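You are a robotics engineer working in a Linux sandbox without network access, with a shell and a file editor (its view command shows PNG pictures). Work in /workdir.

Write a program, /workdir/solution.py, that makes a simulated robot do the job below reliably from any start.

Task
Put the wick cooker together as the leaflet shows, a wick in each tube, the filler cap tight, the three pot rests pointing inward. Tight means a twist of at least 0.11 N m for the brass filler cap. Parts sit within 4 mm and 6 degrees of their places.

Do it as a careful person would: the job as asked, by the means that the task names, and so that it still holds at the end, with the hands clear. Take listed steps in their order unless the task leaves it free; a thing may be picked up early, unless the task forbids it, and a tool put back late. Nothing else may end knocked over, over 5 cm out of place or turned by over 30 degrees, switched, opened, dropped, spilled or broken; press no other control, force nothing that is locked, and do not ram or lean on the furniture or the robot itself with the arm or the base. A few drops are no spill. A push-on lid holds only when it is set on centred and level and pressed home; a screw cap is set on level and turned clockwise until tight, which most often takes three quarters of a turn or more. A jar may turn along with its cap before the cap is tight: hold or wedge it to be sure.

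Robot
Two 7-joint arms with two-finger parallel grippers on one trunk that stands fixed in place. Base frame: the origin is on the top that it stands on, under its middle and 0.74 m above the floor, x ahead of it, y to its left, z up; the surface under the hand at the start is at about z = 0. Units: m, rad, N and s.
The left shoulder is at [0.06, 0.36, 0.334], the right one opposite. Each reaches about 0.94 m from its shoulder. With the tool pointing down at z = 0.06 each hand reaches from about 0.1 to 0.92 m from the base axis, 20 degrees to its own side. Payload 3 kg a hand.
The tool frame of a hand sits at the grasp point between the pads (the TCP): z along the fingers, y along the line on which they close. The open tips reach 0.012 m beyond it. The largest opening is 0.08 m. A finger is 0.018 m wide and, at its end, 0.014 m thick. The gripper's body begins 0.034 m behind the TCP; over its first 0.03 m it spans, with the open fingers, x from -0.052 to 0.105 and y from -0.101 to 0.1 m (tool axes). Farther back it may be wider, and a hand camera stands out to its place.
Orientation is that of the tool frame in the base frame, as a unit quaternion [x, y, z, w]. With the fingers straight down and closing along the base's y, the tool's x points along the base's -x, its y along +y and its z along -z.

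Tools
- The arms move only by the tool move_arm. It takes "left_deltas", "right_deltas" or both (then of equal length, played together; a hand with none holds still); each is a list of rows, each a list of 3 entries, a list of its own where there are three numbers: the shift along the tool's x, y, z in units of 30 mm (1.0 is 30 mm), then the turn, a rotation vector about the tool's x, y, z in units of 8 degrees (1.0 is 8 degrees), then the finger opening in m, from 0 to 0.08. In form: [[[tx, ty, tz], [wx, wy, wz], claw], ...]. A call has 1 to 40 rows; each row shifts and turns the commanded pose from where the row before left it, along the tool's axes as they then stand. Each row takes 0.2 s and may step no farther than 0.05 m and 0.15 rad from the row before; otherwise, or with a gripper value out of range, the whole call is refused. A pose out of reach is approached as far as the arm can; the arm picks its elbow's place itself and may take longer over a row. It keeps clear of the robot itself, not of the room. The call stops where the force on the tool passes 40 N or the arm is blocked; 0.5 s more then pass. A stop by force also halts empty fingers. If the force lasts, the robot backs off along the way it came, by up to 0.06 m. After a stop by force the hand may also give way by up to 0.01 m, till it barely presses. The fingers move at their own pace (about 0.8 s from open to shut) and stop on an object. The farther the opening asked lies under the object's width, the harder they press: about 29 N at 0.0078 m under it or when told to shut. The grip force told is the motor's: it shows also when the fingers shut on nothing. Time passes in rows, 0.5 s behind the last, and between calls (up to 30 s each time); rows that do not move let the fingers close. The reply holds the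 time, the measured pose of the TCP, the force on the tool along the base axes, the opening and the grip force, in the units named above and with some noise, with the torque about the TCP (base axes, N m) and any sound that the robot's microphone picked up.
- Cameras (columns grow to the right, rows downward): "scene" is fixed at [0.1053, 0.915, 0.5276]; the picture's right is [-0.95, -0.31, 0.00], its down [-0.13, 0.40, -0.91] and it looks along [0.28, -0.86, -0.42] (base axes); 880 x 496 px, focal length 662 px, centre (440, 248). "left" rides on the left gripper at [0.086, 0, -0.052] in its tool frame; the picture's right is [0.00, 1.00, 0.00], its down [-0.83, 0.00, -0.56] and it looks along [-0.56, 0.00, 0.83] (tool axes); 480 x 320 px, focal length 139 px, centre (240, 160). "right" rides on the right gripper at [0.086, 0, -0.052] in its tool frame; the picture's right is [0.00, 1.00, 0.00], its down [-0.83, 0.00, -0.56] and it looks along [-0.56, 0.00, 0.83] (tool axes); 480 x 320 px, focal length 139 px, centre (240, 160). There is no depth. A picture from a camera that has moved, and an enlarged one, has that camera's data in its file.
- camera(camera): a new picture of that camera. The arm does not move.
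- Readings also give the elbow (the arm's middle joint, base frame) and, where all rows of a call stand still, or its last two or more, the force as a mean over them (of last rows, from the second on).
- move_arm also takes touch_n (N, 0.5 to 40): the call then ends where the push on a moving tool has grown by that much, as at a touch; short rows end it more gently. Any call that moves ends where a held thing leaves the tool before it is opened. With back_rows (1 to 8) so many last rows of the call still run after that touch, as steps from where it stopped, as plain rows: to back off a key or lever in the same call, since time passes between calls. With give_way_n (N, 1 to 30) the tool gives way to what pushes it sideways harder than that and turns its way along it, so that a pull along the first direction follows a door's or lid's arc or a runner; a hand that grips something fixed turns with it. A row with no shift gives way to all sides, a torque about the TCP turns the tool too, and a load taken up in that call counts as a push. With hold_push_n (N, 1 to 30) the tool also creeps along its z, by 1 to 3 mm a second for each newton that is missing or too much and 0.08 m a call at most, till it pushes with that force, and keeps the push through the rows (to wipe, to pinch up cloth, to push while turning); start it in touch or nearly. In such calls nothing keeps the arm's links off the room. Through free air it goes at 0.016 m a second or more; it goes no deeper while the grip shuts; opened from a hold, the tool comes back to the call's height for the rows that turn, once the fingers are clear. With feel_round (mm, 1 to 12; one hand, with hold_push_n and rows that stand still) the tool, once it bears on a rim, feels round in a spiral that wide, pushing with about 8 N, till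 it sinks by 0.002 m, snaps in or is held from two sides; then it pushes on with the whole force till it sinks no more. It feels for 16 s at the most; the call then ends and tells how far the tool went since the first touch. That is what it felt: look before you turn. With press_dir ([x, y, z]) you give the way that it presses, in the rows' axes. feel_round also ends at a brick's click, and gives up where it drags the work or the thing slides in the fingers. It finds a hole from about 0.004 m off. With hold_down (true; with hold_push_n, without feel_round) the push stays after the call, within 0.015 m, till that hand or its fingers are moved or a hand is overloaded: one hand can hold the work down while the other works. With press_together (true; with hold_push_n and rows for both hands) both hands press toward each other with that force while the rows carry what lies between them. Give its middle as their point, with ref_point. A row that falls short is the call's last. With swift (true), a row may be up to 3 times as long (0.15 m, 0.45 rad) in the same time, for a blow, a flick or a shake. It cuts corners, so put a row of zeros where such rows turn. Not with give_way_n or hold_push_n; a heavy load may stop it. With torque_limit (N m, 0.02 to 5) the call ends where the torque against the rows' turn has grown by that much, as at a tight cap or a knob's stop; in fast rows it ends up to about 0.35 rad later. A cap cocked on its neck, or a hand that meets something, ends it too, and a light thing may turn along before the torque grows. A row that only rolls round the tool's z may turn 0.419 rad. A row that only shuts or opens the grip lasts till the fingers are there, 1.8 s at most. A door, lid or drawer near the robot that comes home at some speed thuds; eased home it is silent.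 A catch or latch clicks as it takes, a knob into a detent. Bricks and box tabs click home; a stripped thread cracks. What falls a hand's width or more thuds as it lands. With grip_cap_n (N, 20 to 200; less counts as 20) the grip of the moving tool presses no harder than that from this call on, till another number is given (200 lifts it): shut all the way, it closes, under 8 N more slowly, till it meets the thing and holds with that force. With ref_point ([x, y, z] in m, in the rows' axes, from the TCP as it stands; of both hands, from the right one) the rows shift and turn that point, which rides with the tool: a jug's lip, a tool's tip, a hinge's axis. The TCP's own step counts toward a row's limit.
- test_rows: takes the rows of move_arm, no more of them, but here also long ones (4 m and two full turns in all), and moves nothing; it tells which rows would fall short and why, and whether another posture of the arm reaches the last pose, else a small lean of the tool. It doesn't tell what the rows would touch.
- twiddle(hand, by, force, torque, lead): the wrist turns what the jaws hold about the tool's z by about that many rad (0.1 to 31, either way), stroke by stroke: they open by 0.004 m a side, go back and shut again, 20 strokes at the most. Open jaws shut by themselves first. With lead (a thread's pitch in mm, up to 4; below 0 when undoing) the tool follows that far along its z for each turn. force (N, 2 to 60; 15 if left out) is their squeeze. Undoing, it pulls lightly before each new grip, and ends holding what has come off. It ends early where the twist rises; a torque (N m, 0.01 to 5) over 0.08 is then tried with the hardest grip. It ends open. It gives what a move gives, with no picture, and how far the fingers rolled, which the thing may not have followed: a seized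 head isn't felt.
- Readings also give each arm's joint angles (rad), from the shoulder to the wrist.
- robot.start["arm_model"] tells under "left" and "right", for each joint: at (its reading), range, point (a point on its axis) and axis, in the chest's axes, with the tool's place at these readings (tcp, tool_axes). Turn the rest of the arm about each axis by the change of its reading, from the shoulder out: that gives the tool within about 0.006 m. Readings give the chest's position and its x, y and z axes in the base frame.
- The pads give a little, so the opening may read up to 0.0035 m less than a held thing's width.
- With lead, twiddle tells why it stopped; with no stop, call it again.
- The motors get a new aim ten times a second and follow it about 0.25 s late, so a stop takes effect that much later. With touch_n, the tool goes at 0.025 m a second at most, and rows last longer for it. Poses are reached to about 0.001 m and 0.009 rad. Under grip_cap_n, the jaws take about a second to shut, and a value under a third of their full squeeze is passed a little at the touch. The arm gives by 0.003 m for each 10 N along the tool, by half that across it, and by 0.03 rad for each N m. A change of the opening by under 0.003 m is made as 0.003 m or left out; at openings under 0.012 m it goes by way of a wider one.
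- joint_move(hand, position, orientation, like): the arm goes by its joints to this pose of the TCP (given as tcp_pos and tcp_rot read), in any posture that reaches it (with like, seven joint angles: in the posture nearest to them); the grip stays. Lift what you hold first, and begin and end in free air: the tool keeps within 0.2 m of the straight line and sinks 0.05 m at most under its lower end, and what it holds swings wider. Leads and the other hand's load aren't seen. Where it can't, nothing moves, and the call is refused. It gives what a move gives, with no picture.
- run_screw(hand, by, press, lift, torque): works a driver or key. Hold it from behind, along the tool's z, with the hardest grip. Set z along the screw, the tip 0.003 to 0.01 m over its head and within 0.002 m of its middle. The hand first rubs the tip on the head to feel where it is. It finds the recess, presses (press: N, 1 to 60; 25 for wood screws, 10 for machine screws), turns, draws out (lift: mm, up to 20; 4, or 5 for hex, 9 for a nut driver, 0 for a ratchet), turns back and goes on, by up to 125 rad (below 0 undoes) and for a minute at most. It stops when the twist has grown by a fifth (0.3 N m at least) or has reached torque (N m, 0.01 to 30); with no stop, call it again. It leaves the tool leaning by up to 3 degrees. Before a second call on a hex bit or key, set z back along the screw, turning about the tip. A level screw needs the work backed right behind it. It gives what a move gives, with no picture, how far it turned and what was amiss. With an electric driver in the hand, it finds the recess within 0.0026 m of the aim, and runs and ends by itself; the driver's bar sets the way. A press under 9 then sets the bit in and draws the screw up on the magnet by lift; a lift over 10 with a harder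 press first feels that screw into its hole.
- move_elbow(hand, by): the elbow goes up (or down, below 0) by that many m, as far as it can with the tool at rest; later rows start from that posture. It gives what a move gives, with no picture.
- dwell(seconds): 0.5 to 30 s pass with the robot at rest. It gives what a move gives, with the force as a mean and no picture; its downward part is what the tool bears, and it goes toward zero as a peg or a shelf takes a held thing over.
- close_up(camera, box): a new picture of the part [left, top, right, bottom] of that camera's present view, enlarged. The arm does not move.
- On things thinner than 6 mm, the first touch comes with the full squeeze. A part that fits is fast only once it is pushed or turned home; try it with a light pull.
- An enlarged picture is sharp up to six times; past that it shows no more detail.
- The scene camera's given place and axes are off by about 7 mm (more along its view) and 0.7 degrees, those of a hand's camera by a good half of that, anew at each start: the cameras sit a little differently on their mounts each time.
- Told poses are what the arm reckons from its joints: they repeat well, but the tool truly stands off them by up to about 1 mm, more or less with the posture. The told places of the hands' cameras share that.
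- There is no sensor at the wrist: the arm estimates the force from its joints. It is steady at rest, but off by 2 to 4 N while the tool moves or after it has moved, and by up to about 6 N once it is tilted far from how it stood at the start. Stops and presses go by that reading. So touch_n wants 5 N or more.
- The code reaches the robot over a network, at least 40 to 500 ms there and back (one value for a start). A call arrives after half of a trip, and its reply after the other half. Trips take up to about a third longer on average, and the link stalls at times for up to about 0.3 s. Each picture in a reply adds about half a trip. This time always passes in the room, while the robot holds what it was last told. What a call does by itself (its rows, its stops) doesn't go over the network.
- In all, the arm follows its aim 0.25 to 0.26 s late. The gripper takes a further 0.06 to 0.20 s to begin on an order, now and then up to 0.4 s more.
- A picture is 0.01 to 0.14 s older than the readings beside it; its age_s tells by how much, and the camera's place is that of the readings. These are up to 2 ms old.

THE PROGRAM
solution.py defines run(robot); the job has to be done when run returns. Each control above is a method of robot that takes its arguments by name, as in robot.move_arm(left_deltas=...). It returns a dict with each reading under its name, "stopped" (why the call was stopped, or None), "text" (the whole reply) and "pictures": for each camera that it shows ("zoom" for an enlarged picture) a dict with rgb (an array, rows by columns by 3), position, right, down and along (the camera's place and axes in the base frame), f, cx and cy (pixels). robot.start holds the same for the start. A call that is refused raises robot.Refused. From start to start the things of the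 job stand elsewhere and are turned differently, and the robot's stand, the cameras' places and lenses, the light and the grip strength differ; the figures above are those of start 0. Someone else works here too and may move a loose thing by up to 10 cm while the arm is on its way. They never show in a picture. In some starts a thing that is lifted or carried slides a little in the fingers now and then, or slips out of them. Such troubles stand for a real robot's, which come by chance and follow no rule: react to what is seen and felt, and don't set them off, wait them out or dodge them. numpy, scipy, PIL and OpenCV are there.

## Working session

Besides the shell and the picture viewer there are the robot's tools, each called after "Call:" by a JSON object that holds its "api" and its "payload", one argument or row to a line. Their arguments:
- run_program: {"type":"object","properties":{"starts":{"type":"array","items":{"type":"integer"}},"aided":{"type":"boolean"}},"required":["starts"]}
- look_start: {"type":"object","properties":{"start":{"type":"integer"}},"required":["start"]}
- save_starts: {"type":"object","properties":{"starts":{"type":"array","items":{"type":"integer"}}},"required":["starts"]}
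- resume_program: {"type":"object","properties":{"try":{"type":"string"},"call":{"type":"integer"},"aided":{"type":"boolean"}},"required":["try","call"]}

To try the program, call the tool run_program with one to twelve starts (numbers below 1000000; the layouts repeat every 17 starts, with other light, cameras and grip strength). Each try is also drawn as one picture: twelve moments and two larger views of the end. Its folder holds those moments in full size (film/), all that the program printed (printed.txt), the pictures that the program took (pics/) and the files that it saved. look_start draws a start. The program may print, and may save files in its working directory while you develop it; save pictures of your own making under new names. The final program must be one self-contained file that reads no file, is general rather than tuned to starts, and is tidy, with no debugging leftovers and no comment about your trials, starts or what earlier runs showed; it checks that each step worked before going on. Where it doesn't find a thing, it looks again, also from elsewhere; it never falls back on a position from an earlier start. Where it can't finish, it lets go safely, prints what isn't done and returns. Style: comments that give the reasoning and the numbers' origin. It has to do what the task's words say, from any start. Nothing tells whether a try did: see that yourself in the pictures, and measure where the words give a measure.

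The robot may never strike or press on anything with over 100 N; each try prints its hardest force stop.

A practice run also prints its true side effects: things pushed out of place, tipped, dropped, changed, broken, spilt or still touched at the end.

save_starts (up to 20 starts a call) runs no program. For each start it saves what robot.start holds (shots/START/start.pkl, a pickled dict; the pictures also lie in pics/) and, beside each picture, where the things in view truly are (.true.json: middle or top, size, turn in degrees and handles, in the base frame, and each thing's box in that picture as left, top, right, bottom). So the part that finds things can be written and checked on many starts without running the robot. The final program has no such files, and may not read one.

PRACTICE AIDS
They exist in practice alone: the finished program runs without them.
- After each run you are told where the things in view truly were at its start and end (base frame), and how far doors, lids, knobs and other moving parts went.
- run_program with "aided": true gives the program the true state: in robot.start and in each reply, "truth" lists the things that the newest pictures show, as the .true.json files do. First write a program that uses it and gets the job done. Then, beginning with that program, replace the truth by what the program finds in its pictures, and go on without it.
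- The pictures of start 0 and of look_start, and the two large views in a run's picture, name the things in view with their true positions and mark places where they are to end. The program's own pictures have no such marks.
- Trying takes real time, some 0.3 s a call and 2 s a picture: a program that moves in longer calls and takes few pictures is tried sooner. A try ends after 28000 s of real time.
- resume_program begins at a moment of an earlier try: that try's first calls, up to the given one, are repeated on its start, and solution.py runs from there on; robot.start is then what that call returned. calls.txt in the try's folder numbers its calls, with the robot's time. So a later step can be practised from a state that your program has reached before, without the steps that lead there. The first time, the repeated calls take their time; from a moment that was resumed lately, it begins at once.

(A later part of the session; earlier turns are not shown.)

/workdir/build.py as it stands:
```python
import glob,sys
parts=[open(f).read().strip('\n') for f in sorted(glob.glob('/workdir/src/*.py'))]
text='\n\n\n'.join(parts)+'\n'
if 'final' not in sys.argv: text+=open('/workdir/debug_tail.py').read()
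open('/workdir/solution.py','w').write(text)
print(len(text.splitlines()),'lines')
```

```bash
cd /workdir; cat src/d_see.py src/e_find.py
```

```text
# ----------------------------------------------------------------------------------------------
# Seeing
# ----------------------------------------------------------------------------------------------
def camera_pose(picture):
    axes = np.array([picture['right'], picture['down'], picture['along']]).T
    return Pose(picture['position'], Rotation.from_matrix(axes).as_matrix())


class View:
    """A picture of a hand's camera, with what is needed to look up points of the room in it."""

    def __init__(self, picture, arm):
        self.arm, self.opening = arm, arm.width
        # The camera's axes are told more finely than the tool's. Its place, though, lies up to 1 mm off
        # what the tool's readings imply, and those are what the arm is steered by.
        self.tool = Pose(arm.tool.p, camera_pose(picture).R @ arm.eye.R.T)
        self.told = self.tool @ arm.eye
        self.f, self.centre = picture['f'], np.array([picture['cx'], picture['cy']]) - .5
        # In logarithms a colour cast or a shadow is a mere offset; the 6 keeps the grain of black in bounds.
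        self.logs = cv2.GaussianBlur(np.log(picture['rgb'].astype(np.float32) + 6), (0, 0), .6)

    def camera(self, mount=None):
        mount = self.arm.mount if mount is None else mount
        return self.told @ Pose(mount[:3], turn(mount[3:]))

    def pixels(self, points, mount=None):
        local = self.camera(mount).inverse()(points)
        return self.centre + self.f * local[..., :2] / np.maximum(local[..., 2:], .005)

    def sample(self, points):
        at = self.pixels(points).astype(np.float32)
        return cv2.remap(self.logs, at, None, cv2.INTER_LINEAR, borderMode=cv2.BORDER_REPLICATE)

    def shows(self, points):
        """Which points lie in the picture and not behind the fingers or the palm."""
        at = self.pixels(points)
        shown = np.all((at > 2) & (at < np.array(self.logs.shape[1::-1]) - 3), -1)
        eye = self.tool.inverse()(self.camera().p)
        ray = self.tool.inverse()(points) - eye
        for x in (.01, 0., -.01):  # the fingers' front, middle and back
            share = (x - eye[0]) / np.minimum(ray[..., 0], -1e-6)
            side, z = np.abs(eye[1] + share * ray[..., 1]) - self.opening / 2, eye[2] + share * ray[..., 2]
            above_pad = np.maximum(-.007 - z, 0)
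            finger = (z < .0135) & (side > .2 * above_pad - .001) & (side < .016 + .6 * above_pad)
            shown &= ~((share < 1.1) & (finger | (z < -.031)))
        return shown

    def edge_offsets(self, points, along, reach):
        """Search across each model edge: the way searched, how far along it an edge lies, and its contrast."""
        ray = points - self.camera().p
        across = unit(np.cross(along, ray))
        pixel = np.median(ray @ self.camera().R[:, 2]) / self.f
        reach = max(reach, 2.5 * pixel)
        step = max(pixel / 2, reach / 16)
        offsets = step * np.arange(-int(reach / step) - 3, int(reach / step) + 4)
        strip = points[:, None] + offsets[:, None] * across[:, None]
        profile = sum(np.exp(self.sample(strip + k * min(2 * pixel, .0007) * along[:, None])) for k in (-1, 0, 1))
        profile /= profile.mean(1, keepdims=True)  # logarithms would pull a blurred edge to its dark side
        contrast = np.linalg.norm(profile[:, 4:] + profile[:, 3:-1] - profile[:, 1:-3] - profile[:, :-4], axis=2) / 2
        before, here, after, offsets = contrast[:, :-2], contrast[:, 1:-1], contrast[:, 2:], offsets[3:-3]
        merit = (here >= np.maximum(before, after)) * np.sqrt(here) * np.exp(-1.5 * (offsets / reach)**2)
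        best = np.arange(len(points)), merit.argmax(1)
        before, here, after = before[best], here[best], after[best]
        vertex = np.clip(.5 * (after - before) / np.maximum(2 * here - before - after, 1e-6), -.5, .5)
        return across, offsets[best[1]] + step * vertex, here * (merit[best] > 0), pixel


class Fit:
    """Draws a part's outline onto the edges in some views.

    `slack` is how far the part's pose may be off: three shifts and three turns in `frame`. Edges that
    `others` hide are left out. `support` is the share of the outline that the pictures bear out.
    """

    def __init__(self, part, views, slack, frame=None, others=()):
        self.part, self.views, self.slack = part, views, np.maximum(slack, 1e-7)
        self.frame = frame or Pose(part.middle())
        self.others = [other for other in others if other is not part]
        self.change, self.support = np.zeros(6), 0.

    def pose(self, change=None):
        change = self.change if change is None else change
        return self.frame @ Pose(change[:3], turn(change[3:])) @ self.frame.inverse() @ self.part.pose

    def outline(self, view, pose):
        eye = view.camera().p
        points, along = self.part.shape.edges(pose.inverse()(eye))
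        used = view.shows(pose(points))
        for other in self.others:
            used &= ~other.hides(pose(points), eye)
        return view, points[used], along[used]

    def descend(self, change, reach):
        """Follow the nearest edges from this start, looking ever less far; keep the result if it is the best."""
        borne = []
        for scale in np.geomspace(reach, .0007, 4):
            outlines = [self.outline(view, self.pose(change)) for view in self.views]
            for _ in range(2):
                pose, borne = self.pose(change), []
                normal, pull = np.diag(self.slack**-2.), -change * self.slack**-2.
                for view, points, along in (outline for outline in outlines if len(outline[1]) > 8):
                    across, offset, contrast, pixel = view.edge_offsets(pose(points), along @ pose.R.T, scale)
                    spread = max(scale / 3, pixel * .7)
                    # Grain gives contrasts up to .03; neighbouring points err alike, hence the 2 in the weight.
                    found = ramp(contrast, .03, .1)
                    weight = found / (1 + (offset / spread)**2)**2 / (2 * spread)**2
                    levers = np.cross(pose(points) - self.frame(change[:3]), across)
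                    J = np.c_[across @ self.frame.R, levers @ self.frame.R]
                    normal, pull = normal + J.T @ (J * weight[:, None]), pull + J.T @ (weight * offset)
                    borne.append(found * (np.abs(offset) < max(.0005, pixel)))
                change = change + np.linalg.solve(normal, pull)
        support = np.concatenate(borne).mean() if borne else 0.
        if support > self.support + .01:
            self.change, self.support = change, support
        return self

    def search(self, reach=.004):
        """Try starts all over the slack, then hop by a wall's thickness: a rim has two edges to mistake."""
        def hop(steps, reach, enough):
            best = self.change
            for step in steps:
                if self.support < enough and np.abs(step * [1, 1, 1, .05, .05, .05]).max() > .002:
                    self.descend(best + step, reach)
            return best is not self.change

        axes, wall = np.r_[np.eye(6), -np.eye(6)], np.r_[np.minimum(self.slack[:3], .0023), np.zeros(3)]
        self.descend(np.zeros(6), reach)
        hop(1.5 * axes * self.slack, reach, .87)
        hop(np.random.default_rng(0).normal(size=(16, 6)) * self.slack - self.change, reach, .75)
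        while hop(axes * wall, .0015, .87):
            pass
        return self


def tint(view, logs):
    """Red and blue against green, and lightness against the board, with the camera's cast taken out."""
    red, green, blue = np.moveaxis(logs - view.arm.cast, -1, 0)
    return red - green, blue - green, green


# What the things measure as (red, blue, light): board (-.3, .33, 0), bench (0, -.11, .5),
# enamel (-.5, -.2, any), brass (.22, -.9, any), cotton (0, 0, .5), and iron (0, 0, -.5),
# or (-.2, .25, -.9) where it mirrors the board.
BOARD_LOGS = np.array([-.3, 0., .33])
COLOURS = {
    'blue': lambda red, blue, light: ramp(blue - red, .35, .5),
    'green': lambda red, blue, light: ramp(-red, .08, .18) * ramp(blue, .08, -.02),
    'brass': lambda red, blue, light: ramp(-blue - red, .3, .5) * ramp(red, -.08, .05),
    'cotton': lambda red, blue, light: ramp(light, -.1, .15) * ramp(np.abs(red), .22, .12) * ramp(blue, -.1, -.05),
    'iron': lambda red, blue, light: ramp(light + .7 * (np.abs(red) + np.abs(blue)), .05, -.2) * ramp(blue, -.15, -.05),
}


def colour_cast(view):
    """The camera's cast and brightness, from the board, which is by far the largest blue thing."""
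    blueness = view.logs[..., 2] - view.logs[..., 0]
    blue = (blueness > .4) & (view.logs[..., 2] - view.logs[..., 1] > .12)
    if blue.mean() < .01:
        raise Trouble('the blue board is not in sight')
    return np.median(view.logs[blue], 0) - BOARD_LOGS


class Chart:
    """The views redrawn as seen from straight above, level by level, where they agree on what is there."""

    def __init__(self, views, middle, half, pitch=.002):
        self.views, self.pitch = views, pitch
        xs, ys = (np.arange(m - h, m + h, pitch) for m, h in zip(middle, np.broadcast_to(half, 2)))
        self.grid = np.stack(np.meshgrid(xs, ys, [0.], indexing='ij'), -1)[:, :, 0]
        self.levels = {}

    def level(self, z):
        z = round(z, 3)
        if z not in self.levels:
            points = self.grid + z * UP
            self.levels[z] = [(view, view.sample(points), view.shows(points)) for view in self.views]
        return self.levels[z]

    def mean(self, z, measure):
        total = sum(measure(view, logs) * shown for view, logs, shown in self.level(z))
        return total / np.maximum(sum(shown for _, _, shown in self.level(z)), min(1.5, len(self.views)))

    def colour(self, name, z):
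        return self.mean(z, lambda view, logs: COLOURS[name](*tint(view, logs))).astype(np.float32)

    def grain(self, z):
        """Edges as complex numbers of twice their normal's angle, so that their sign drops out."""
        def measure(view, logs):
            slope = cv2.Sobel(logs, -1, 0, 1) + 1j * cv2.Sobel(logs, -1, 1, 0)
            square = (slope**2).sum(2)
            return square / (np.abs(square) + .6)
        return self.mean(z, measure)

    def gather(self, image, offsets, weights=1.):
        """The mean of the image over these offsets from every place."""
        cells = np.round(np.asarray(offsets)[:, :2] / self.pitch).astype(int)
        size = np.abs(cells).max()
        kernel = np.zeros((2 * size + 1, 2 * size + 1), np.float32)
        np.add.at(kernel, tuple((cells + size).T), weights / len(cells))
        return cv2.filter2D(image.astype(np.float32), -1, kernel, borderType=cv2.BORDER_CONSTANT)

    def peaks(self, score, least, apart, count):
        """The cells of the best scores, at least `apart` from each other."""
        score = score.copy()
        for _ in range(count):
            cell = np.unravel_index(score.argmax(), score.shape)
            if score[cell] < least:
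                return
            yield cell
            score[np.linalg.norm(self.grid - self.grid[cell], axis=2) < apart] = -1
# ----------------------------------------------------------------------------------------------
# Finding things
# ----------------------------------------------------------------------------------------------
def disc(radius):
    return np.r_[circle(radius, 16), circle(radius / 2, 8)]


def blob_score(chart, colour, levels, inside, outside):
    """How well a patch of this colour stands out at these heights. Squaring favours what all views agree on."""
    images = [chart.colour(colour, z)**2 for z in levels]
    return np.mean([chart.gather(image, inside) - chart.gather(image, outside) for image in images], 0)


def rim_score(chart, radius, z):
    """How much of a circle of this radius is drawn by edges that run along it."""
    grain, around = chart.grain(z), circle(radius, 120)
    twice = np.exp(2j * np.arctan2(around[:, 1], around[:, 0]))
    score = chart.gather(grain.real, around, twice.real) + chart.gather(grain.imag, around, twice.imag)
    return cv2.GaussianBlur(score, (0, 0), .002 / chart.pitch)


def guesses(kind, chart, count, base=BOARD_TOP):
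    """Rough poses for a thing of this kind that stands at the height `base`, the likeliest first."""
    shape = SHAPES[kind]
    top, yaws, least = base + shape.height, np.zeros(1), .6
    if kind == 'board':
        yaws, least = np.radians(np.arange(-20, 21, 2)), .3
        inside, outside = shape.creases[:, :3] * [.9, .96, 0], shape.creases[:, :3] * [1.1, 1.04, 0]
        scores = [blob_score(chart, 'blue', [BOARD_TOP], inside @ spin.T, outside @ spin.T)
                  for spin in turn(yaws[:, None] * UP)]
    elif kind == 'tank':
        least = .2
        scores = [blob_score(chart, 'green', [BOARD_TOP + TANK_TOP], np.r_[circle(.098), circle(.072)],
                             np.r_[circle(.106), circle(.058)])]
    elif kind == 'cap':
        scores, least = [blob_score(chart, 'brass', [top - .004], disc(.009), circle(.021))], .45
    elif kind == 'spreader':
        scores = [blob_score(chart, 'iron', [base + .01], disc(.023), circle(.038))]
    elif kind == 'wick':
        scores = [blob_score(chart, 'cotton', top - np.array([.003, .013, .023]), disc(.003), circle(.009))]
    elif kind == 'rest':
        yaws, least = np.radians(np.arange(0, 360, 10)), .35
        leg = blob_score(chart, 'iron', top - np.array([.03, .05, .07]), disc(.003), circle(.014))
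        arm = np.arange(0, .04, .002)[:, None] * [1, 0, 0]
        flanks = np.r_[arm + [0, .01, 0], arm - [0, .01, 0], [[.05, 0, 0]] * 8, [[-.016, 0, 0]] * 8]
        scores = [(leg + blob_score(chart, 'iron', [top - .004], arm @ spin.T, flanks @ spin.T)) / 2
                  for spin in turn(yaws[:, None] * UP)]
    else:
        least = .4
        scores = [np.max([rim_score(chart, shape.radius - .0013, top + z) for z in (-.008, -.002, .004)], 0)]
    scores = np.array(scores)
    for cell in chart.peaks(scores.max(0), least, .025, count):
        yaw = yaws[scores[:, cell[0], cell[1]].argmax()]
        yield Part(kind, Pose(chart.grid[cell] + base * UP * (kind != 'board'), turn(UP * yaw)))


def lying_postures(kind):
    """The ways that a part comes to lie: the slope of its axis, the height of its middle, its roll about the axis."""
    shape = SHAPES[kind]
    level = [(0, shape.flat + z) for z in np.arange(0, .08, .008)]
    propped = [(slope, shape.flat + BOARD_TOP + shape.height / 2 * abs(np.sin(slope)))
               for slope in (.3, .55, .8, -.3, -.55, -.8)]
    if kind != 'rest':
        return [(slope, z, 0) for slope, z in level + propped]
    # A rest lies on either face, with its arm up on something, or on edge, on its foot and its arm's tip.
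    return ([(slope, z, roll) for slope, z in level + propped for roll in (0, np.pi)]
            + [(0, BOARD_TOP + .006, roll) for roll in np.radians([45, 90, 135])]
            + [(.3, BOARD_TOP + .025, -np.pi / 2)])


def lying_guesses(kind, chart, count):
    """Rough poses of a thing that lies on its side, on the bench or on top of something."""
    shape, rest = SHAPES[kind], kind == 'rest'
    half = shape.height / 2
    along, aside = np.linspace(.004 - half, half - .004, 24)[:, None] * UP, np.array([shape.girth / 2, 0, 0])
    flanks = np.vstack([along[:20 if rest else 24] + side * (aside + [.005, 0, 0]) for side in (1, -1)])
    images = [chart.colour(FALLS_AS[kind], shape.flat + z)**2 for z in np.arange(0, .12, .008)]
    score, best, poses = np.zeros(chart.grid.shape[:2]), np.zeros(chart.grid.shape[:2], int), []
    for (slope, z, roll), yaw in product(lying_postures(kind), np.radians(np.arange(0, 360 if rest else 180, 9))):
        if rest:
            arm = np.linspace(.008, .038, 12)[:, None] * heading(roll) + (half - .006) * UP
            inside, outside = np.r_[along, arm], np.r_[flanks, arm + .012 * UP, arm - .016 * UP]
        else:
            inside = np.r_[along + .4 * aside, along - .4 * aside]
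            outside = np.vstack([flanks] + [(half + .007) * UP, -(half + .007) * UP] * 8)
        pose = Pose(z * UP, turn(UP * yaw) @ turn([np.pi / 2 - slope, 0, 0]))
        points = pose(np.r_[inside, outside])
        weights = np.r_[np.full(len(inside), 1 / len(inside)), np.full(len(outside), -1 / len(outside))]
        levels = np.clip(np.round((points[:, 2] - shape.flat) / .008).astype(int), 0, len(images) - 1)
        match = sum(chart.gather(images[level], points[on], weights[on] * on.sum())
                    for level in set(levels) for on in [levels == level])
        score, best = np.maximum(score, match), np.where(match > score, len(poses), best)
        poses.append(pose @ Pose(-half * UP, turn(UP * roll)))
    for cell in chart.peaks(score, .3, .025, count):
        yield Part(kind, poses[best[cell]].shifted(chart.grid[cell]))


def stands_out(part, views, others):
    """How much more of a lying part's colour shows along its axis than beside it and beyond its ends."""
    shape, along, samples = part.shape, part.pose.R[:, 2], ([], [], [])
    axis = part.pose(np.linspace(.003, shape.height - .003, 24)[:, None] * UP)
    gaps = shape.girth / 2 + np.array([.004, .008, .012])[:, None]
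    ends = np.r_[axis[0] - gaps * along, axis[-1] + gaps * along]
    for view in views:
        eye = view.camera().p
        flanks = np.vstack([axis + gap * unit(np.cross(along, eye - axis[0])) for gap in np.r_[gaps, -gaps]])
        for values, points in zip(samples, (axis, flanks, ends)):
            shown = view.shows(points) & ~np.any([other.hides(points, eye) for other in others], 0)
            values += list(COLOURS[FALLS_AS[part.kind]](*tint(view, view.sample(points[None])))[0, shown])
    inside, beside, beyond = (np.mean(values or 0) for values in samples)
    return inside - beside - beyond


# How far (rad) a thing leans when it stands across the board's edge, or in its holder.
LEAN = {'cap': .3, 'spreader': .17, 'narrow': .14, 'wide': .1, 'shield': .07, 'wick': .02, 'rest': .04}


def locate_lying(part, views, others, ground, reach):
    """Fit a fallen part, both as lying flat on the ground and as propped up somehow."""
    shape, rest = part.shape, part.kind == 'rest'
    middle, axes = part.middle(), turn(UP * np.arctan2(part.pose.R[1, 2], part.pose.R[0, 2]))
    free = Fit(part, views, [.004, .004, .006, .5 * rest, .15, .08], Pose(middle, axes), others).search(reach)
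    middle[2] = ground(middle) + shape.flat
    if free.pose()(shape.height / 2 * UP)[2] > middle[2] + .015:
        return free
    R = turn(-swing(part.pose.R @ unit(UP @ part.pose.R * [not rest, 1, 0]))) @ part.pose.R
    flat = Part(part.kind, Pose(middle, R) @ Pose(-shape.height / 2 * UP))
    flat = Fit(flat, views, [.004, .004, .0005, 0, 0, .08], others=others).search(reach)
    return flat if flat.support > free.support - .08 else free


def locate(part, views, others, ground, reach=.005):
    """Fit a loose part near its rough pose. A standing one is tilted about the feature that it was found by."""
    kind, others = part.kind, [other for other in others if other is not part]
    if part.lies():
        return locate_lying(part, views, others, ground, reach)
    if kind in ('wick', 'rest'):  # the rim of its holder must not be taken for its foot
        others.append(Part('holder', part.pose))
    pivot = (.01 if kind == 'spreader' else part.shape.height) * UP
    slack = [.004, .004, .003, LEAN[kind], LEAN[kind], .08 * (kind == 'rest')]
    free = Fit(part, views, slack, Pose(part.pose(pivot)), others).search(reach)
    found, at = free.pose(), free.pose()(pivot)
    # A small tilt or rise is hard to tell from none, and none is far more likely. Only a rest leans in its
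    # holder, towards its heavy arm.
    R, turns = np.eye(3), [0, 0, 0]
    if kind == 'rest':
        R, turns = turn(-np.arcsin(found.R[2, 1]) * found.R[:, 0]) @ found.R, [0, LEAN[kind], LEAN[kind]]
    height = ground(at) + pivot[2] * R[2, 2]
    if R[:, 2] @ found.R[:, 2] < np.cos(.15) or abs(height - at[2]) > .015:
        return free
    level = Part(kind, Pose(np.r_[at[:2], height], R) @ Pose(-pivot))
    level = Fit(level, views, [.002, .002, .0005] + turns, Pose(level.middle(), R), others).search(.003)
    return level if level.support > free.support - .08 else free


def strip_end(view, inside, beyond):
    """The point between these two at which an evenly coloured strip ends, if it shows an end."""
    line = np.linspace(inside, beyond, int(np.linalg.norm(view.pixels(inside) - view.pixels(beyond))) + 10)
    aside = unit(np.cross(beyond - inside, inside - view.camera().p))
    light = cv2.blur(np.exp(view.sample(line + np.linspace(-.001, .001, 5)[:, None, None] * aside)), (3, 5))[2]
    change = np.linalg.norm(np.log(light[6:] / light[:-6]), axis=1) * view.shows(line[6:])
    marked = change > .11 + 2 * change[:len(change) // 5].mean()  # more than the strip's own grain and sheen
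    first = np.argmax(marked)
    steepest = np.linalg.norm(light[6:] - light[:-6], axis=1)[first:first + 7].argmax()
    return line[3 + first + steepest] if marked.any() else None


def rest_ends(rest, eye):
    """Seen edge on, a rest shows only two ends: that of its top and that of its leg. Each with a way across it."""
    side = np.sign(rest.pose.inverse()(eye)[0])
    ends = ([.017 - .023 * side, 0, .128], [-.014 * side, 0, 0]), ([.006 * side, 0, 0], [0, 0, -.025])
    return [(rest.pose(end), rest.pose.R @ way) for end, way in ends]


def rest_by_ends(rest, views, slack, frame):
    """How a rest hangs in its own plane, from a view of each of its two ends."""
    eye = views[0].camera().p
    normal, pull = np.diag(np.array(slack)**-2.), np.zeros(6)
    for view, (end, way) in zip(views, rest_ends(rest, eye)):
        seen = strip_end(view, end - way, end + way)
        if seen is not None:
            across = unit(np.cross(rest.pose.R[:, 1], seen - eye)) / .0003  # about a pixel
            row = np.r_[across @ frame.R, np.cross(end - frame.p, across) @ frame.R]
            normal, pull = normal + np.outer(row, row), pull + row * (across @ (seen - end))
    return Fit(rest, views, slack, frame).pose(np.linalg.solve(normal, pull))


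def tube_mouth(view, near):
    """The middle of the dark hole at `near`: it ends where the light is halfway up to that of the brass rim."""
    rays, radii = circle(1, 24), np.arange(.001, .009, .00005)
    for _ in range(5):
        light = np.exp(view.sample(near + radii[:, None] * rays[:, None])[..., 0])
        rim = radii[(light > (light.max(1) + light.min(1))[:, None] / 2).argmax(1)]
        near = near + 1.6 * np.mean(rim[:, None] * rays, 0)
    return near if rim.std() < .0004 and .0033 < rim.mean() < .0066 else None  # blur makes a hole look smaller


def sight_tubes(view, middle):
    """Where the empty tubes' mouths seem to lie. A camera that is 2 cm off along its view errs by 14 % in size."""
    def glint(view, logs):
        return COLOURS['brass'](*tint(view, logs)) * ramp(tint(view, logs)[2], -1, 0)

    chart = Chart([view], middle, .09, .001)
    brass = chart.mean(middle[2] + TUBE_TOP, glint)
    rings = cv2.dilate(chart.gather(brass, circle(.0064)) - chart.gather(brass, circle(.003)), np.ones((5, 5)))
    rings = cv2.blur(rings, (3, 3))
    stars = [size * TUBES @ turn(UP * angle).T
             for size, angle in product((1, .93, 1.07, .86, 1.14), np.radians(np.arange(0, 60, 2)))]
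    scores = np.array([chart.gather(rings, star) for star in stars])
    for cell in chart.peaks(scores.max(0), .1, 1, 1):
        star = chart.grid[cell] + stars[scores.argmax(0)[cell]] + (middle[2] + TUBE_TOP) * UP
        mouths = [tube_mouth(view, near) for near in star]
        return np.array([mouth for mouth in mouths if mouth is not None])
    return np.zeros((0, 3))


def solve_mount(views, middle):
    """The camera's shift and turn on its mount that make all views agree on the tubes, and the tank's pose."""
    seen = [(view, sight_tubes(view, middle)) for view in views]
    seen = [(view, mouths) for view, mouths in seen if len(mouths) == 6]
    if len(seen) < 4:
        raise Trouble('the tubes could not be made out')
    spoke = seen[0][1][0] - seen[0][1].mean(0)
    first = Pose(middle, turn(UP * (np.arctan2(spoke[1], spoke[0]) - np.pi / 6)))
    sightings = []
    for view, mouths in seen:
        order = np.argmax(TUBES @ first.R.T @ (mouths - mouths.mean(0)).T, 1)
        sightings.append((view, view.pixels(mouths[order])))

    def placed(x):
        return Pose(first.p + x[6:9], first.R @ turn(UP * x[9]))

    def misses(x):
        mouths = placed(x)(TUBES + TUBE_TOP * UP)
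        off = [(view.pixels(mouths, x[:6]) - pixels) * .15 / view.f / .0002 for view, pixels in sightings]
        return np.r_[np.ravel(off), x[:3] / .01, x[3:6] / .02, x[8] / .002]

    result = least_squares(misses, np.zeros(10), x_scale=.001)
    if result.fun[:-7].std() > 2:
        raise Trouble('the views of the tubes do not agree')
    return result.x[:6], placed(result.x)


def turn_tank(tank, views, others=()):
    """Fit the tank whichever way it is turned: brass shows at its neck, with the cap on or off."""
    chart = Chart(views, tank.pose.p, .12)
    brass = chart.colour('brass', BOARD_TOP + NECK_TOP)
    brass = chart.gather(brass, np.r_[circle(.008), circle(.01)]) - chart.gather(brass, circle(.02))
    spokes = chart.grid - tank.pose.p
    fits = []
    for cell in chart.peaks(brass * (np.abs(np.linalg.norm(spokes[..., :2], axis=2) - NECK[0]) < .008), .12, .03, 3):
        turned = Part('tank', Pose(tank.pose.p, turn(UP * np.arctan2(spokes[cell][1], spokes[cell][0]))))
        # A fit that is a third of a turn off matches all but the neck, so the brass counts too.
        fits.append((Fit(turned, views, [.003, .003, .0005, 0, 0, .03], others=others).search(), brass[cell]))
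    return max(fits, key=lambda pair: pair[0].support + .3 * pair[1], default=[None])[0]
```

```bash
cd /workdir; cp -r src src_bak10; python build.py final
```

```text
1997 lines
```

Call:
{"api": "run_program", "payload": {
  "starts": [39,40]
}}

```text
start 39: the program ran to its end; ended at 849 s after 458 calls; force stops 0; side effects: none; picture: runs/053_start39/film.png
truly, at the start (base frame, m): green fuel tank middle [0.353, 0.009, 0.062], turned -22.0 degrees; cotton wick middle [0.252, -0.152, 0.041], turned -90.0 degrees; cotton wick middle [0.252, -0.2, 0.041], turned -90.0 degrees; cotton wick middle [0.252, -0.248, 0.041], turned -90.0 degrees; cotton wick middle [0.302, -0.152, 0.041], turned -90.0 degrees; cotton wick middle [0.302, -0.2, 0.041], turned -90.0 degrees; cotton wick middle [0.302, -0.248, 0.041], turned -90.0 degrees; narrow burner sleeve middle [0.244, 0.348, 0.051], turned 10.0 degrees; wide burner sleeve middle [0.272, 0.213, 0.051], turned -90.0 degrees; wind shield middle [0.443, 0.261, 0.054], turned -177.0 degrees; flame spreader middle [0.3, -0.313, 0.021], turned 144.0 degrees; iron pot rest middle [0.438, -0.147, 0.072], turned 0.0 degrees; iron pot rest middle [0.438, -0.197, 0.072], turned 0.0 degrees; iron pot rest middle [0.438, -0.247, 0.072], turned 0.0 degrees; brass filler cap middle [0.522, -0.31, 0.013], turned 160.0 degrees; leaflet middle [0.629, 0.044, 0.133], turned -89.0 degrees
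truly, at the end (base frame, m): green fuel tank middle [0.353, 0.009, 0.062], turned -22.0 degrees; cotton wick middle [0.388, -0.005, 0.106], turned -127.0 degrees; cotton wick middle [0.348, 0.046, 0.106], turned -67.0 degrees; cotton wick middle [0.323, -0.014, 0.106], turned -37.0 degrees; cotton wick middle [0.358, -0.028, 0.106], turned 8.0 degrees; cotton wick middle [0.384, 0.033, 0.106], turned 83.0 degrees; cotton wick middle [0.318, 0.023, 0.106], turned -127.0 degrees; narrow burner sleeve middle [0.353, 0.008, 0.116], turned 48.0 degrees; wide burner sleeve middle [0.353, 0.008, 0.116], turned -127.0 degrees; wind shield middle [0.353, 0.009, 0.109], turned -168.0 degrees; flame spreader middle [0.353, 0.009, 0.163], turned 17.0 degrees; iron pot rest middle [0.395, -0.043, 0.127], turned -52.0 degrees; iron pot rest middle [0.377, 0.071, 0.127], turned 68.0 degrees; iron pot rest middle [0.287, 0.0, 0.127], turned -172.0 degrees; brass filler cap middle [0.321, -0.072, 0.074], turned -68.0 degrees
Trying again: the narrow sleeve is not where it was.
The cooker is put together.

start 40: the program ran to its end; ended at 788 s after 446 calls; force stops 0; side effects: none; picture: runs/053_start40/film.png
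truly, at the start (base frame, m): green fuel tank middle [0.362, 0.018, 0.062], turned -90.0 degrees; cotton wick middle [0.252, -0.152, 0.041], turned -90.0 degrees; cotton wick middle [0.252, -0.2, 0.041], turned -90.0 degrees; cotton wick middle [0.252, -0.248, 0.041], turned -90.0 degrees; cotton wick middle [0.302, -0.152, 0.041], turned -90.0 degrees; cotton wick middle [0.302, -0.2, 0.041], turned -90.0 degrees; cotton wick middle [0.302, -0.248, 0.041], turned -90.0 degrees; narrow burner sleeve middle [0.218, 0.314, 0.051], turned 25.0 degrees; wind shield middle [0.414, 0.319, 0.054], turned 41.0 degrees; flame spreader middle [0.342, -0.304, 0.021], turned -90.0 degrees; iron pot rest middle [0.438, -0.147, 0.072], turned 0.0 degrees; iron pot rest middle [0.438, -0.197, 0.072], turned 0.0 degrees; iron pot rest middle [0.438, -0.247, 0.072], turned 0.0 degrees; brass filler cap middle [0.45, -0.336, 0.016], turned -32.0 degrees; leaflet middle [0.627, 0.013, 0.133], turned -89.0 degrees; blue napkin middle [0.461, -0.438, 0.018], its own corners [[0.342, -0.411, 0.001], [0.454, -0.382, 0.001], [0.538, -0.381, 0.001], [0.454, -0.553, 0.001]], 26% lying open
truly, at the end (base frame, m): green fuel tank middle [0.362, 0.018, 0.062], turned -90.0 degrees; cotton wick middle [0.362, -0.02, 0.106], turned -150.0 degrees; cotton wick middle [0.395, 0.036, 0.106], turned 15.0 degrees; cotton wick middle [0.329, 0.037, 0.106], turned -90.0 degrees; cotton wick middle [0.329, -0.001, 0.106], turned 0.0 degrees; cotton wick middle [0.395, -0.001, 0.106], turned 120.0 degrees; cotton wick middle [0.362, 0.056, 0.106], turned -136.0 degrees; narrow burner sleeve middle [0.362, 0.018, 0.116], turned 86.0 degrees; wide burner sleeve middle [0.36, 0.017, 0.116], turned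 86.0 degrees; wind shield middle [0.362, 0.017, 0.109], turned 26.0 degrees; flame spreader middle [0.362, 0.018, 0.163], turned -60.0 degrees; iron pot rest middle [0.328, -0.04, 0.127], turned -120.0 degrees; iron pot rest middle [0.428, 0.018, 0.127], turned 0.0 degrees; iron pot rest middle [0.328, 0.076, 0.127], turned 120.0 degrees; brass filler cap middle [0.275, 0.018, 0.074], turned 28.0 degrees
The cooker is put together.
```

```bash
cd /workdir; ls runs | tail -5; wc -l solution.py
```

```text
051_start37
052_start1
052_start4
053_start39
053_start40
1997 solution.py
```

```bash
cd /workdir; ls runs/053_start39 | head; ls runs/053_start39/film | head -20; tail -3 runs/053_start39/calls.txt | cut -c1-250; du -sh runs; df -h /workdir | tail -1
```

```text
calls.txt
film
film.png
pics
printed.txt
solution.py
00_0s.png
01_37s.png
02_65s.png
03_107s.png
04_141s.png
05_209s.png
06_266s.png
07_373s.png
08_460s.png
09_642s.png
10_750s.png
11_849s.png
456 843.7 s close_up
457 846.1 s joint_move
458 848.5 s joint_move
3.4G	runs
/dev/vda        252G  4.9G   77G   6% /
```

View /workdir/runs/053_start39/film.png

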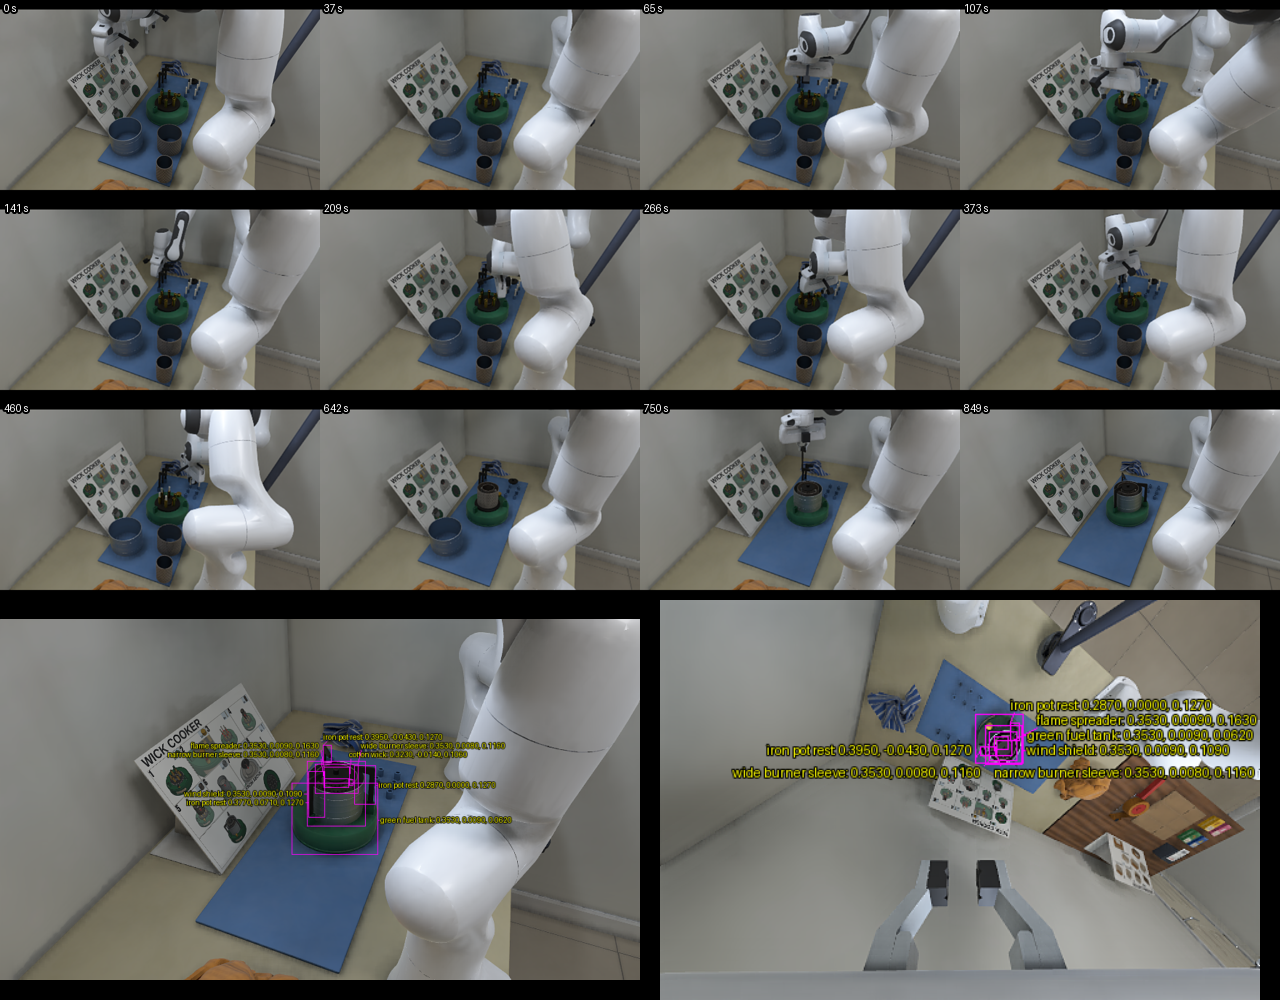

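```bash
cd /workdir; python build.py
```

```text
2063 lines
```

Call:
{"api": "run_program", "payload": {
  "starts": [41,42,43,44,45,46]
}}

```text
start 41: the program ran to its end; ended at 1087 s after 488 calls; force stops 0; side effects: none; picture: runs/054_start41/film.png
truly, at the start (base frame, m): green fuel tank middle [0.372, 0.009, 0.062], turned 102.0 degrees; cotton wick middle [0.243, -0.15, 0.041], turned -89.0 degrees; cotton wick middle [0.244, -0.198, 0.041], turned -89.0 degrees; cotton wick middle [0.244, -0.246, 0.041], turned -89.0 degrees; cotton wick middle [0.293, -0.149, 0.041], turned -89.0 degrees; cotton wick middle [0.294, -0.197, 0.041], turned -89.0 degrees; cotton wick middle [0.294, -0.245, 0.041], turned -89.0 degrees; narrow burner sleeve middle [0.305, 0.336, 0.051], turned 153.0 degrees; wide burner sleeve middle [0.18, 0.219, 0.049], turned 67.0 degrees; wind shield middle [0.426, 0.303, 0.054], turned 94.0 degrees; flame spreader middle [0.288, -0.348, 0.019], turned 10.0 degrees; iron pot rest middle [0.43, -0.143, 0.072], turned 1.0 degrees; iron pot rest middle [0.43, -0.193, 0.072], turned 1.0 degrees; iron pot rest middle [0.431, -0.243, 0.072], turned 1.0 degrees; brass filler cap middle [0.478, -0.275, 0.016], turned 179.0 degrees; leaflet middle [0.625, 0.109, 0.133], turned -89.0 degrees
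truly, at the end (base frame, m): green fuel tank middle [0.371, 0.008, 0.062], turned 101.0 degrees; cotton wick middle [0.364, 0.045, 0.106], turned 147.0 degrees; cotton wick middle [0.343, -0.017, 0.106], turned -48.0 degrees; cotton wick middle [0.4, 0.033, 0.106], turned 146.0 degrees; cotton wick middle [0.378, -0.03, 0.106], turned -124.0 degrees; narrow burner sleeve middle [0.372, 0.007, 0.116], turned 135.0 degrees; wide burner sleeve middle [0.371, 0.007, 0.116], turned 79.0 degrees; wind shield middle [0.372, 0.006, 0.109], turned 90.0 degrees; flame spreader middle [0.372, 0.008, 0.163], turned -114.0 degrees; iron pot rest middle [0.393, 0.071, 0.127], turned 71.0 degrees; iron pot rest middle [0.306, -0.005, 0.127], turned -169.0 degrees; iron pot rest middle [0.416, -0.042, 0.127], turned -50.0 degrees; brass filler cap middle [0.457, 0.024, 0.074], turned -169.0 degrees
#134 Trying again: the filler cap is not screwed home.
#487 The cooker is put together.
#489 calls 489 t 1087 cpu 75

start 42: the program ran to its end; ended at 787 s after 441 calls; force stops 0; side effects: none; picture: runs/054_start42/film.png
truly, at the start (base frame, m): green fuel tank middle [0.362, 0.018, 0.062], turned -90.0 degrees; cotton wick middle [0.252, -0.152, 0.041], turned -90.0 degrees; cotton wick middle [0.252, -0.2, 0.041], turned -90.0 degrees; cotton wick middle [0.252, -0.248, 0.041], turned -90.0 degrees; cotton wick middle [0.302, -0.152, 0.041], turned -90.0 degrees; cotton wick middle [0.302, -0.2, 0.041], turned -90.0 degrees; cotton wick middle [0.302, -0.248, 0.041], turned -90.0 degrees; narrow burner sleeve middle [0.325, 0.364, 0.051], turned 81.0 degrees; wide burner sleeve middle [0.226, 0.201, 0.051], turned -170.0 degrees; wind shield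 middle [0.432, 0.228, 0.054], turned -90.0 degrees; flame spreader middle [0.266, -0.335, 0.021], turned -110.0 degrees; iron pot rest middle [0.438, -0.147, 0.072], turned 0.0 degrees; iron pot rest middle [0.438, -0.197, 0.072], turned 0.0 degrees; iron pot rest middle [0.438, -0.247, 0.072], turned 0.0 degrees; brass filler cap middle [0.479, -0.282, 0.016], turned 122.0 degrees; leaflet middle [0.622, 0.018, 0.133], turned -90.0 degrees
truly, at the end (base frame, m): green fuel tank middle [0.362, 0.018, 0.062], turned -90.0 degrees; cotton wick middle [0.362, -0.02, 0.106], turned -135.0 degrees; cotton wick middle [0.395, 0.037, 0.106], turned -120.0 degrees; cotton wick middle [0.329, 0.038, 0.106], turned -105.0 degrees; cotton wick middle [0.329, 0.0, 0.106], turned 0.0 degrees; cotton wick middle [0.395, 0.0, 0.106], turned 179.0 degrees; cotton wick middle [0.362, 0.056, 0.106], turned 150.0 degrees; narrow burner sleeve middle [0.362, 0.018, 0.116], turned 141.0 degrees; wide burner sleeve middle [0.36, 0.019, 0.116], turned -170.0 degrees; wind shield middle [0.362, 0.019, 0.109], turned -90.0 degrees; flame spreader middle [0.363, 0.019, 0.163], turned 160.0 degrees; iron pot rest middle [0.329, -0.04, 0.127], turned -120.0 degrees; iron pot rest middle [0.429, 0.018, 0.127], turned 0.0 degrees; iron pot rest middle [0.329, 0.076, 0.127], turned 120.0 degrees; brass filler cap middle [0.275, 0.018, 0.074], turned -43.0 degrees
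#440 The cooker is put together.
#442 calls 442 t 787 cpu 90

start 43: the program ran to its end; ended at 2198 s after 747 calls; force stops 1, the hardest at 40 N; side effects: none; picture: runs/054_start43/film.png
truly, at the start (base frame, m): green fuel tank middle [0.359, 0.0, 0.062], turned 8.0 degrees; cotton wick middle [0.252, -0.152, 0.041], turned -90.0 degrees; cotton wick middle [0.302, -0.152, 0.041], turned -90.0 degrees; cotton wick middle [0.302, -0.2, 0.041], turned -90.0 degrees; cotton wick middle [0.302, -0.248, 0.041], turned -90.0 degrees; narrow burner sleeve middle [0.303, 0.321, 0.051], turned 61.0 degrees; wide burner sleeve middle [0.224, 0.303, 0.051], turned -174.0 degrees; wind shield middle [0.432, 0.228, 0.054], turned -90.0 degrees; flame spreader middle [0.306, -0.311, 0.021], turned -139.0 degrees; iron pot rest middle [0.439, -0.147, 0.072], turned 0.0 degrees; iron pot rest middle [0.439, -0.197, 0.072], turned 0.0 degrees; iron pot rest middle [0.439, -0.247, 0.072], turned 0.0 degrees; brass filler cap middle [0.484, -0.311, 0.016], turned 29.0 degrees; leaflet middle [0.635, 0.022, 0.133], turned -90.0 degrees; blue napkin middle [0.461, -0.438, 0.018], its own corners [[0.342, -0.411, 0.001], [0.454, -0.382, 0.001], [0.538, -0.38, 0.001], [0.454, -0.553, 0.001]], 26% lying open
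truly, at the end (base frame, m): green fuel tank middle [0.36, -0.001, 0.062], turned 7.0 degrees; cotton wick middle [0.397, 0.003, 0.106], turned -114.0 degrees; cotton wick middle [0.337, 0.029, 0.106], turned -83.0 degrees; cotton wick middle [0.344, -0.035, 0.106], turned 66.0 degrees; cotton wick middle [0.382, -0.031, 0.106], turned 67.0 degrees; cotton wick middle [0.374, 0.034, 0.106], turned -129.0 degrees; cotton wick middle [0.322, -0.005, 0.106], turned 52.0 degrees; narrow burner sleeve middle [0.36, -0.001, 0.116], turned -142.0 degrees; wide burner sleeve middle [0.359, -0.002, 0.116], turned -48.0 degrees; wind shield middle [0.359, -0.001, 0.109], turned -68.0 degrees; flame spreader middle [0.36, 0.0, 0.163], turned -103.0 degrees; iron pot rest middle [0.421, -0.028, 0.127], turned -23.0 degrees; iron pot rest middle [0.352, 0.066, 0.127], turned 97.0 degrees; iron pot rest middle [0.306, -0.041, 0.127], turned -143.0 degrees; brass filler cap middle [0.37, -0.087, 0.074], turned 50.0 degrees
#139 Trying again: the filler cap is not screwed home.
#267 Trying again: the filler cap is not screwed home.
#377 Trying again: the left arm stopped (stopped in row 1 (left hand): the force on the tool passed its limit at 40 N (the readings are from after the stop); the commanded pose is now the measured one).
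#562 Trying again: the fingers met something on the way to the wide sleeve.
#606 Trying again: the wind shield is not where it was.
#746 The cooker is put together.
#748 calls 748 t 2198 cpu 95

start 44: the program ran to its end; ended at 2466 s after 838 calls; force stops 0; side effects: none; picture: runs/054_start44/film.png
truly, at the start (base frame, m): green fuel tank middle [0.362, 0.018, 0.062], turned -90.0 degrees; cotton wick middle [0.252, -0.152, 0.041], turned -90.0 degrees; cotton wick middle [0.252, -0.2, 0.041], turned -90.0 degrees; cotton wick middle [0.252, -0.248, 0.041], turned -90.0 degrees; cotton wick middle [0.302, -0.152, 0.041], turned -90.0 degrees; cotton wick middle [0.302, -0.2, 0.041], turned -90.0 degrees; cotton wick middle [0.302, -0.248, 0.041], turned -90.0 degrees; narrow burner sleeve middle [0.232, 0.338, 0.051], turned -7.0 degrees; wide burner sleeve middle [0.095, 0.124, 0.043], turned -91.0 degrees; wind shield middle [0.413, 0.272, 0.054], turned -113.0 degrees; flame spreader middle [0.262, -0.354, 0.018], turned -107.0 degrees; iron pot rest middle [0.438, -0.147, 0.072], turned 0.0 degrees; iron pot rest middle [0.439, -0.197, 0.072], turned 0.0 degrees; iron pot rest middle [0.439, -0.247, 0.072], turned 0.0 degrees; brass filler cap middle [0.515, -0.338, 0.013], turned 168.0 degrees; leaflet middle [0.633, 0.055, 0.133], turned -90.0 degrees
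truly, at the end (base frame, m): green fuel tank middle [0.362, 0.018, 0.062], turned -90.0 degrees; cotton wick middle [0.362, -0.02, 0.106], turned -150.0 degrees; cotton wick middle [0.395, 0.038, 0.106], turned -149.0 degrees; cotton wick middle [0.33, 0.038, 0.106], turned -74.0 degrees; cotton wick middle [0.33, 0.0, 0.106], turned -119.0 degrees; cotton wick middle [0.395, 0.0, 0.106], turned 121.0 degrees; cotton wick middle [0.362, 0.057, 0.106], turned -14.0 degrees; narrow burner sleeve middle [0.362, 0.02, 0.116], turned 68.0 degrees; wide burner sleeve middle [0.364, 0.019, 0.116], turned -103.0 degrees; wind shield middle [0.361, 0.017, 0.109], turned -144.0 degrees; flame spreader middle [0.361, 0.02, 0.163], turned -166.0 degrees; iron pot rest middle [0.328, -0.039, 0.127], turned -119.0 degrees; iron pot rest middle [0.503, 0.016, 0.011], turned -175.0 degrees; iron pot rest middle [0.429, 0.018, 0.127], turned 0.0 degrees; brass filler cap middle [0.275, 0.019, 0.074], turned 167.0 degrees
#403 Trying again: a part slipped out of the right hand.
#462 Trying again: no pot rest was found within reach.
#481 Trying again: no pot rest was found within reach.
#495 Trying again: no pot rest was found within reach.
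#514 Trying again: no pot rest was found within reach.
#549 Trying again: no pot rest was found within reach.
#581 Trying again: no pot rest was found within reach.
#617 Trying again: no pot rest was found within reach.
#639 Trying again: no pot rest was found within reach.
#702 Trying again: no pot rest was found within reach.
#822 Trying again: no pot rest was found within reach.
#828 Trying again: no pot rest was found within reach.
#837 Giving up: no pot rest was found within reach. Not mounted: pot rest.
#839 calls 839 t 2466 cpu 1692

start 45: the program ran to its end; ended at 805 s after 450 calls; force stops 0; side effects: none; picture: runs/054_start45/film.png
truly, at the start (base frame, m): green fuel tank middle [0.368, -0.002, 0.062], turned 8.0 degrees; cotton wick middle [0.252, -0.152, 0.041], turned -90.0 degrees; cotton wick middle [0.302, -0.152, 0.041], turned -90.0 degrees; cotton wick middle [0.302, -0.2, 0.041], turned -90.0 degrees; cotton wick middle [0.302, -0.248, 0.041], turned -90.0 degrees; narrow burner sleeve middle [0.238, 0.364, 0.051], turned 87.0 degrees; wide burner sleeve middle [0.272, 0.213, 0.051], turned -90.0 degrees; wind shield middle [0.419, 0.324, 0.054], turned -92.0 degrees; flame spreader middle [0.497, -0.309, 0.021], turned 16.0 degrees; iron pot rest middle [0.438, -0.147, 0.072], turned 0.0 degrees; iron pot rest middle [0.438, -0.197, 0.072], turned 0.0 degrees; iron pot rest middle [0.438, -0.247, 0.072], turned 0.0 degrees; brass filler cap middle [0.414, -0.314, 0.016], turned 14.0 degrees; leaflet middle [0.622, 0.018, 0.133], turned -90.0 degrees; blue napkin middle [0.461, -0.438, 0.018], its own corners [[0.342, -0.411, 0.001], [0.454, -0.382, 0.001], [0.538, -0.381, 0.001], [0.454, -0.553, 0.001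]], 26% lying open; blue work board middle [0.362, 0.018, 0.018], turned -90.0 degrees
truly, at the end (base frame, m): green fuel tank middle [0.368, -0.002, 0.062], turned 8.0 degrees; cotton wick middle [0.405, 0.004, 0.106], turned -36.0 degrees; cotton wick middle [0.344, 0.028, 0.106], turned -66.0 degrees; cotton wick middle [0.354, -0.036, 0.106], turned -156.0 degrees; cotton wick middle [0.391, -0.031, 0.106], turned -36.0 degrees; cotton wick middle [0.382, 0.034, 0.106], turned -141.0 degrees; cotton wick middle [0.33, -0.007, 0.106], turned -36.0 degrees; narrow burner sleeve middle [0.367, -0.003, 0.116], turned 142.0 degrees; wide burner sleeve middle [0.368, -0.003, 0.116], turned -50.0 degrees; wind shield middle [0.368, -0.003, 0.109], turned -159.0 degrees; flame spreader middle [0.368, -0.002, 0.163], turned -110.0 degrees; iron pot rest middle [0.43, -0.027, 0.127], turned -22.0 degrees; iron pot rest middle [0.359, 0.065, 0.127], turned 98.0 degrees; iron pot rest middle [0.315, -0.043, 0.127], turned -142.0 degrees; brass filler cap middle [0.38, -0.088, 0.074], turned 172.0 degrees
#449 The cooker is put together.
#451 calls 451 t 805 cpu 89

start 46: the program ran to its end; ended at 932 s after 470 calls; force stops 0; side effects: none; picture: runs/054_start46/film.png
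truly, at the start (base frame, m): green fuel tank middle [0.285, 0.003, 0.062], turned -3.0 degrees; cotton wick middle [0.196, -0.15, 0.041], turned -89.0 degrees; cotton wick middle [0.197, -0.198, 0.041], turned -89.0 degrees; cotton wick middle [0.198, -0.246, 0.041], turned -89.0 degrees; cotton wick middle [0.246, -0.149, 0.041], turned -89.0 degrees; cotton wick middle [0.247, -0.197, 0.041], turned -89.0 degrees; cotton wick middle [0.248, -0.245, 0.041], turned -89.0 degrees; narrow burner sleeve middle [0.194, 0.398, 0.048], turned 92.0 degrees; wide burner sleeve middle [0.178, 0.254, 0.051], turned 15.0 degrees; wind shield middle [0.368, 0.234, 0.054], turned -89.0 degrees; flame spreader middle [0.289, -0.3, 0.021], turned -89.0 degrees; iron pot rest middle [0.382, -0.141, 0.072], turned 1.0 degrees; iron pot rest middle [0.383, -0.191, 0.072], turned 1.0 degrees; iron pot rest middle [0.384, -0.241, 0.072], turned 1.0 degrees; brass filler cap middle [0.393, -0.322, 0.016], turned 9.0 degrees; blue napkin middle [0.411, -0.438, 0.018], its own corners [[0.292, -0.411, 0.001], [0.404, -0.382, 0.001], [0.488, -0.38, 0.001], [0.404, -0.553, 0.001]], 26% lying open
truly, at the end (base frame, m): green fuel tank middle [0.285, 0.003, 0.062], turned -3.0 degrees; cotton wick middle [0.323, 0.001, 0.106], turned -153.0 degrees; cotton wick middle [0.267, 0.037, 0.106], turned -122.0 degrees; cotton wick middle [0.264, -0.028, 0.106], turned 177.0 degrees; cotton wick middle [0.302, -0.03, 0.106], turned -78.0 degrees; cotton wick middle [0.305, 0.036, 0.106], turned 101.0 degrees; cotton wick middle [0.246, 0.005, 0.106], turned 57.0 degrees; narrow burner sleeve middle [0.284, 0.003, 0.116], turned -17.0 degrees; wide burner sleeve middle [0.285, 0.004,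 0.116], turned 42.0 degrees; wind shield middle [0.286, 0.004, 0.109], turned -108.0 degrees; flame spreader middle [0.285, 0.003, 0.163], turned -47.0 degrees; iron pot rest middle [0.34, -0.034, 0.127], turned -33.0 degrees; iron pot rest middle [0.288, 0.07, 0.127], turned 87.0 degrees; iron pot rest middle [0.225, -0.027, 0.127], turned -154.0 degrees; brass filler cap middle [0.28, -0.084, 0.074], turned 157.0 degrees
#468 The cooker is put together.
#471 calls 471 t 932 cpu 87
```

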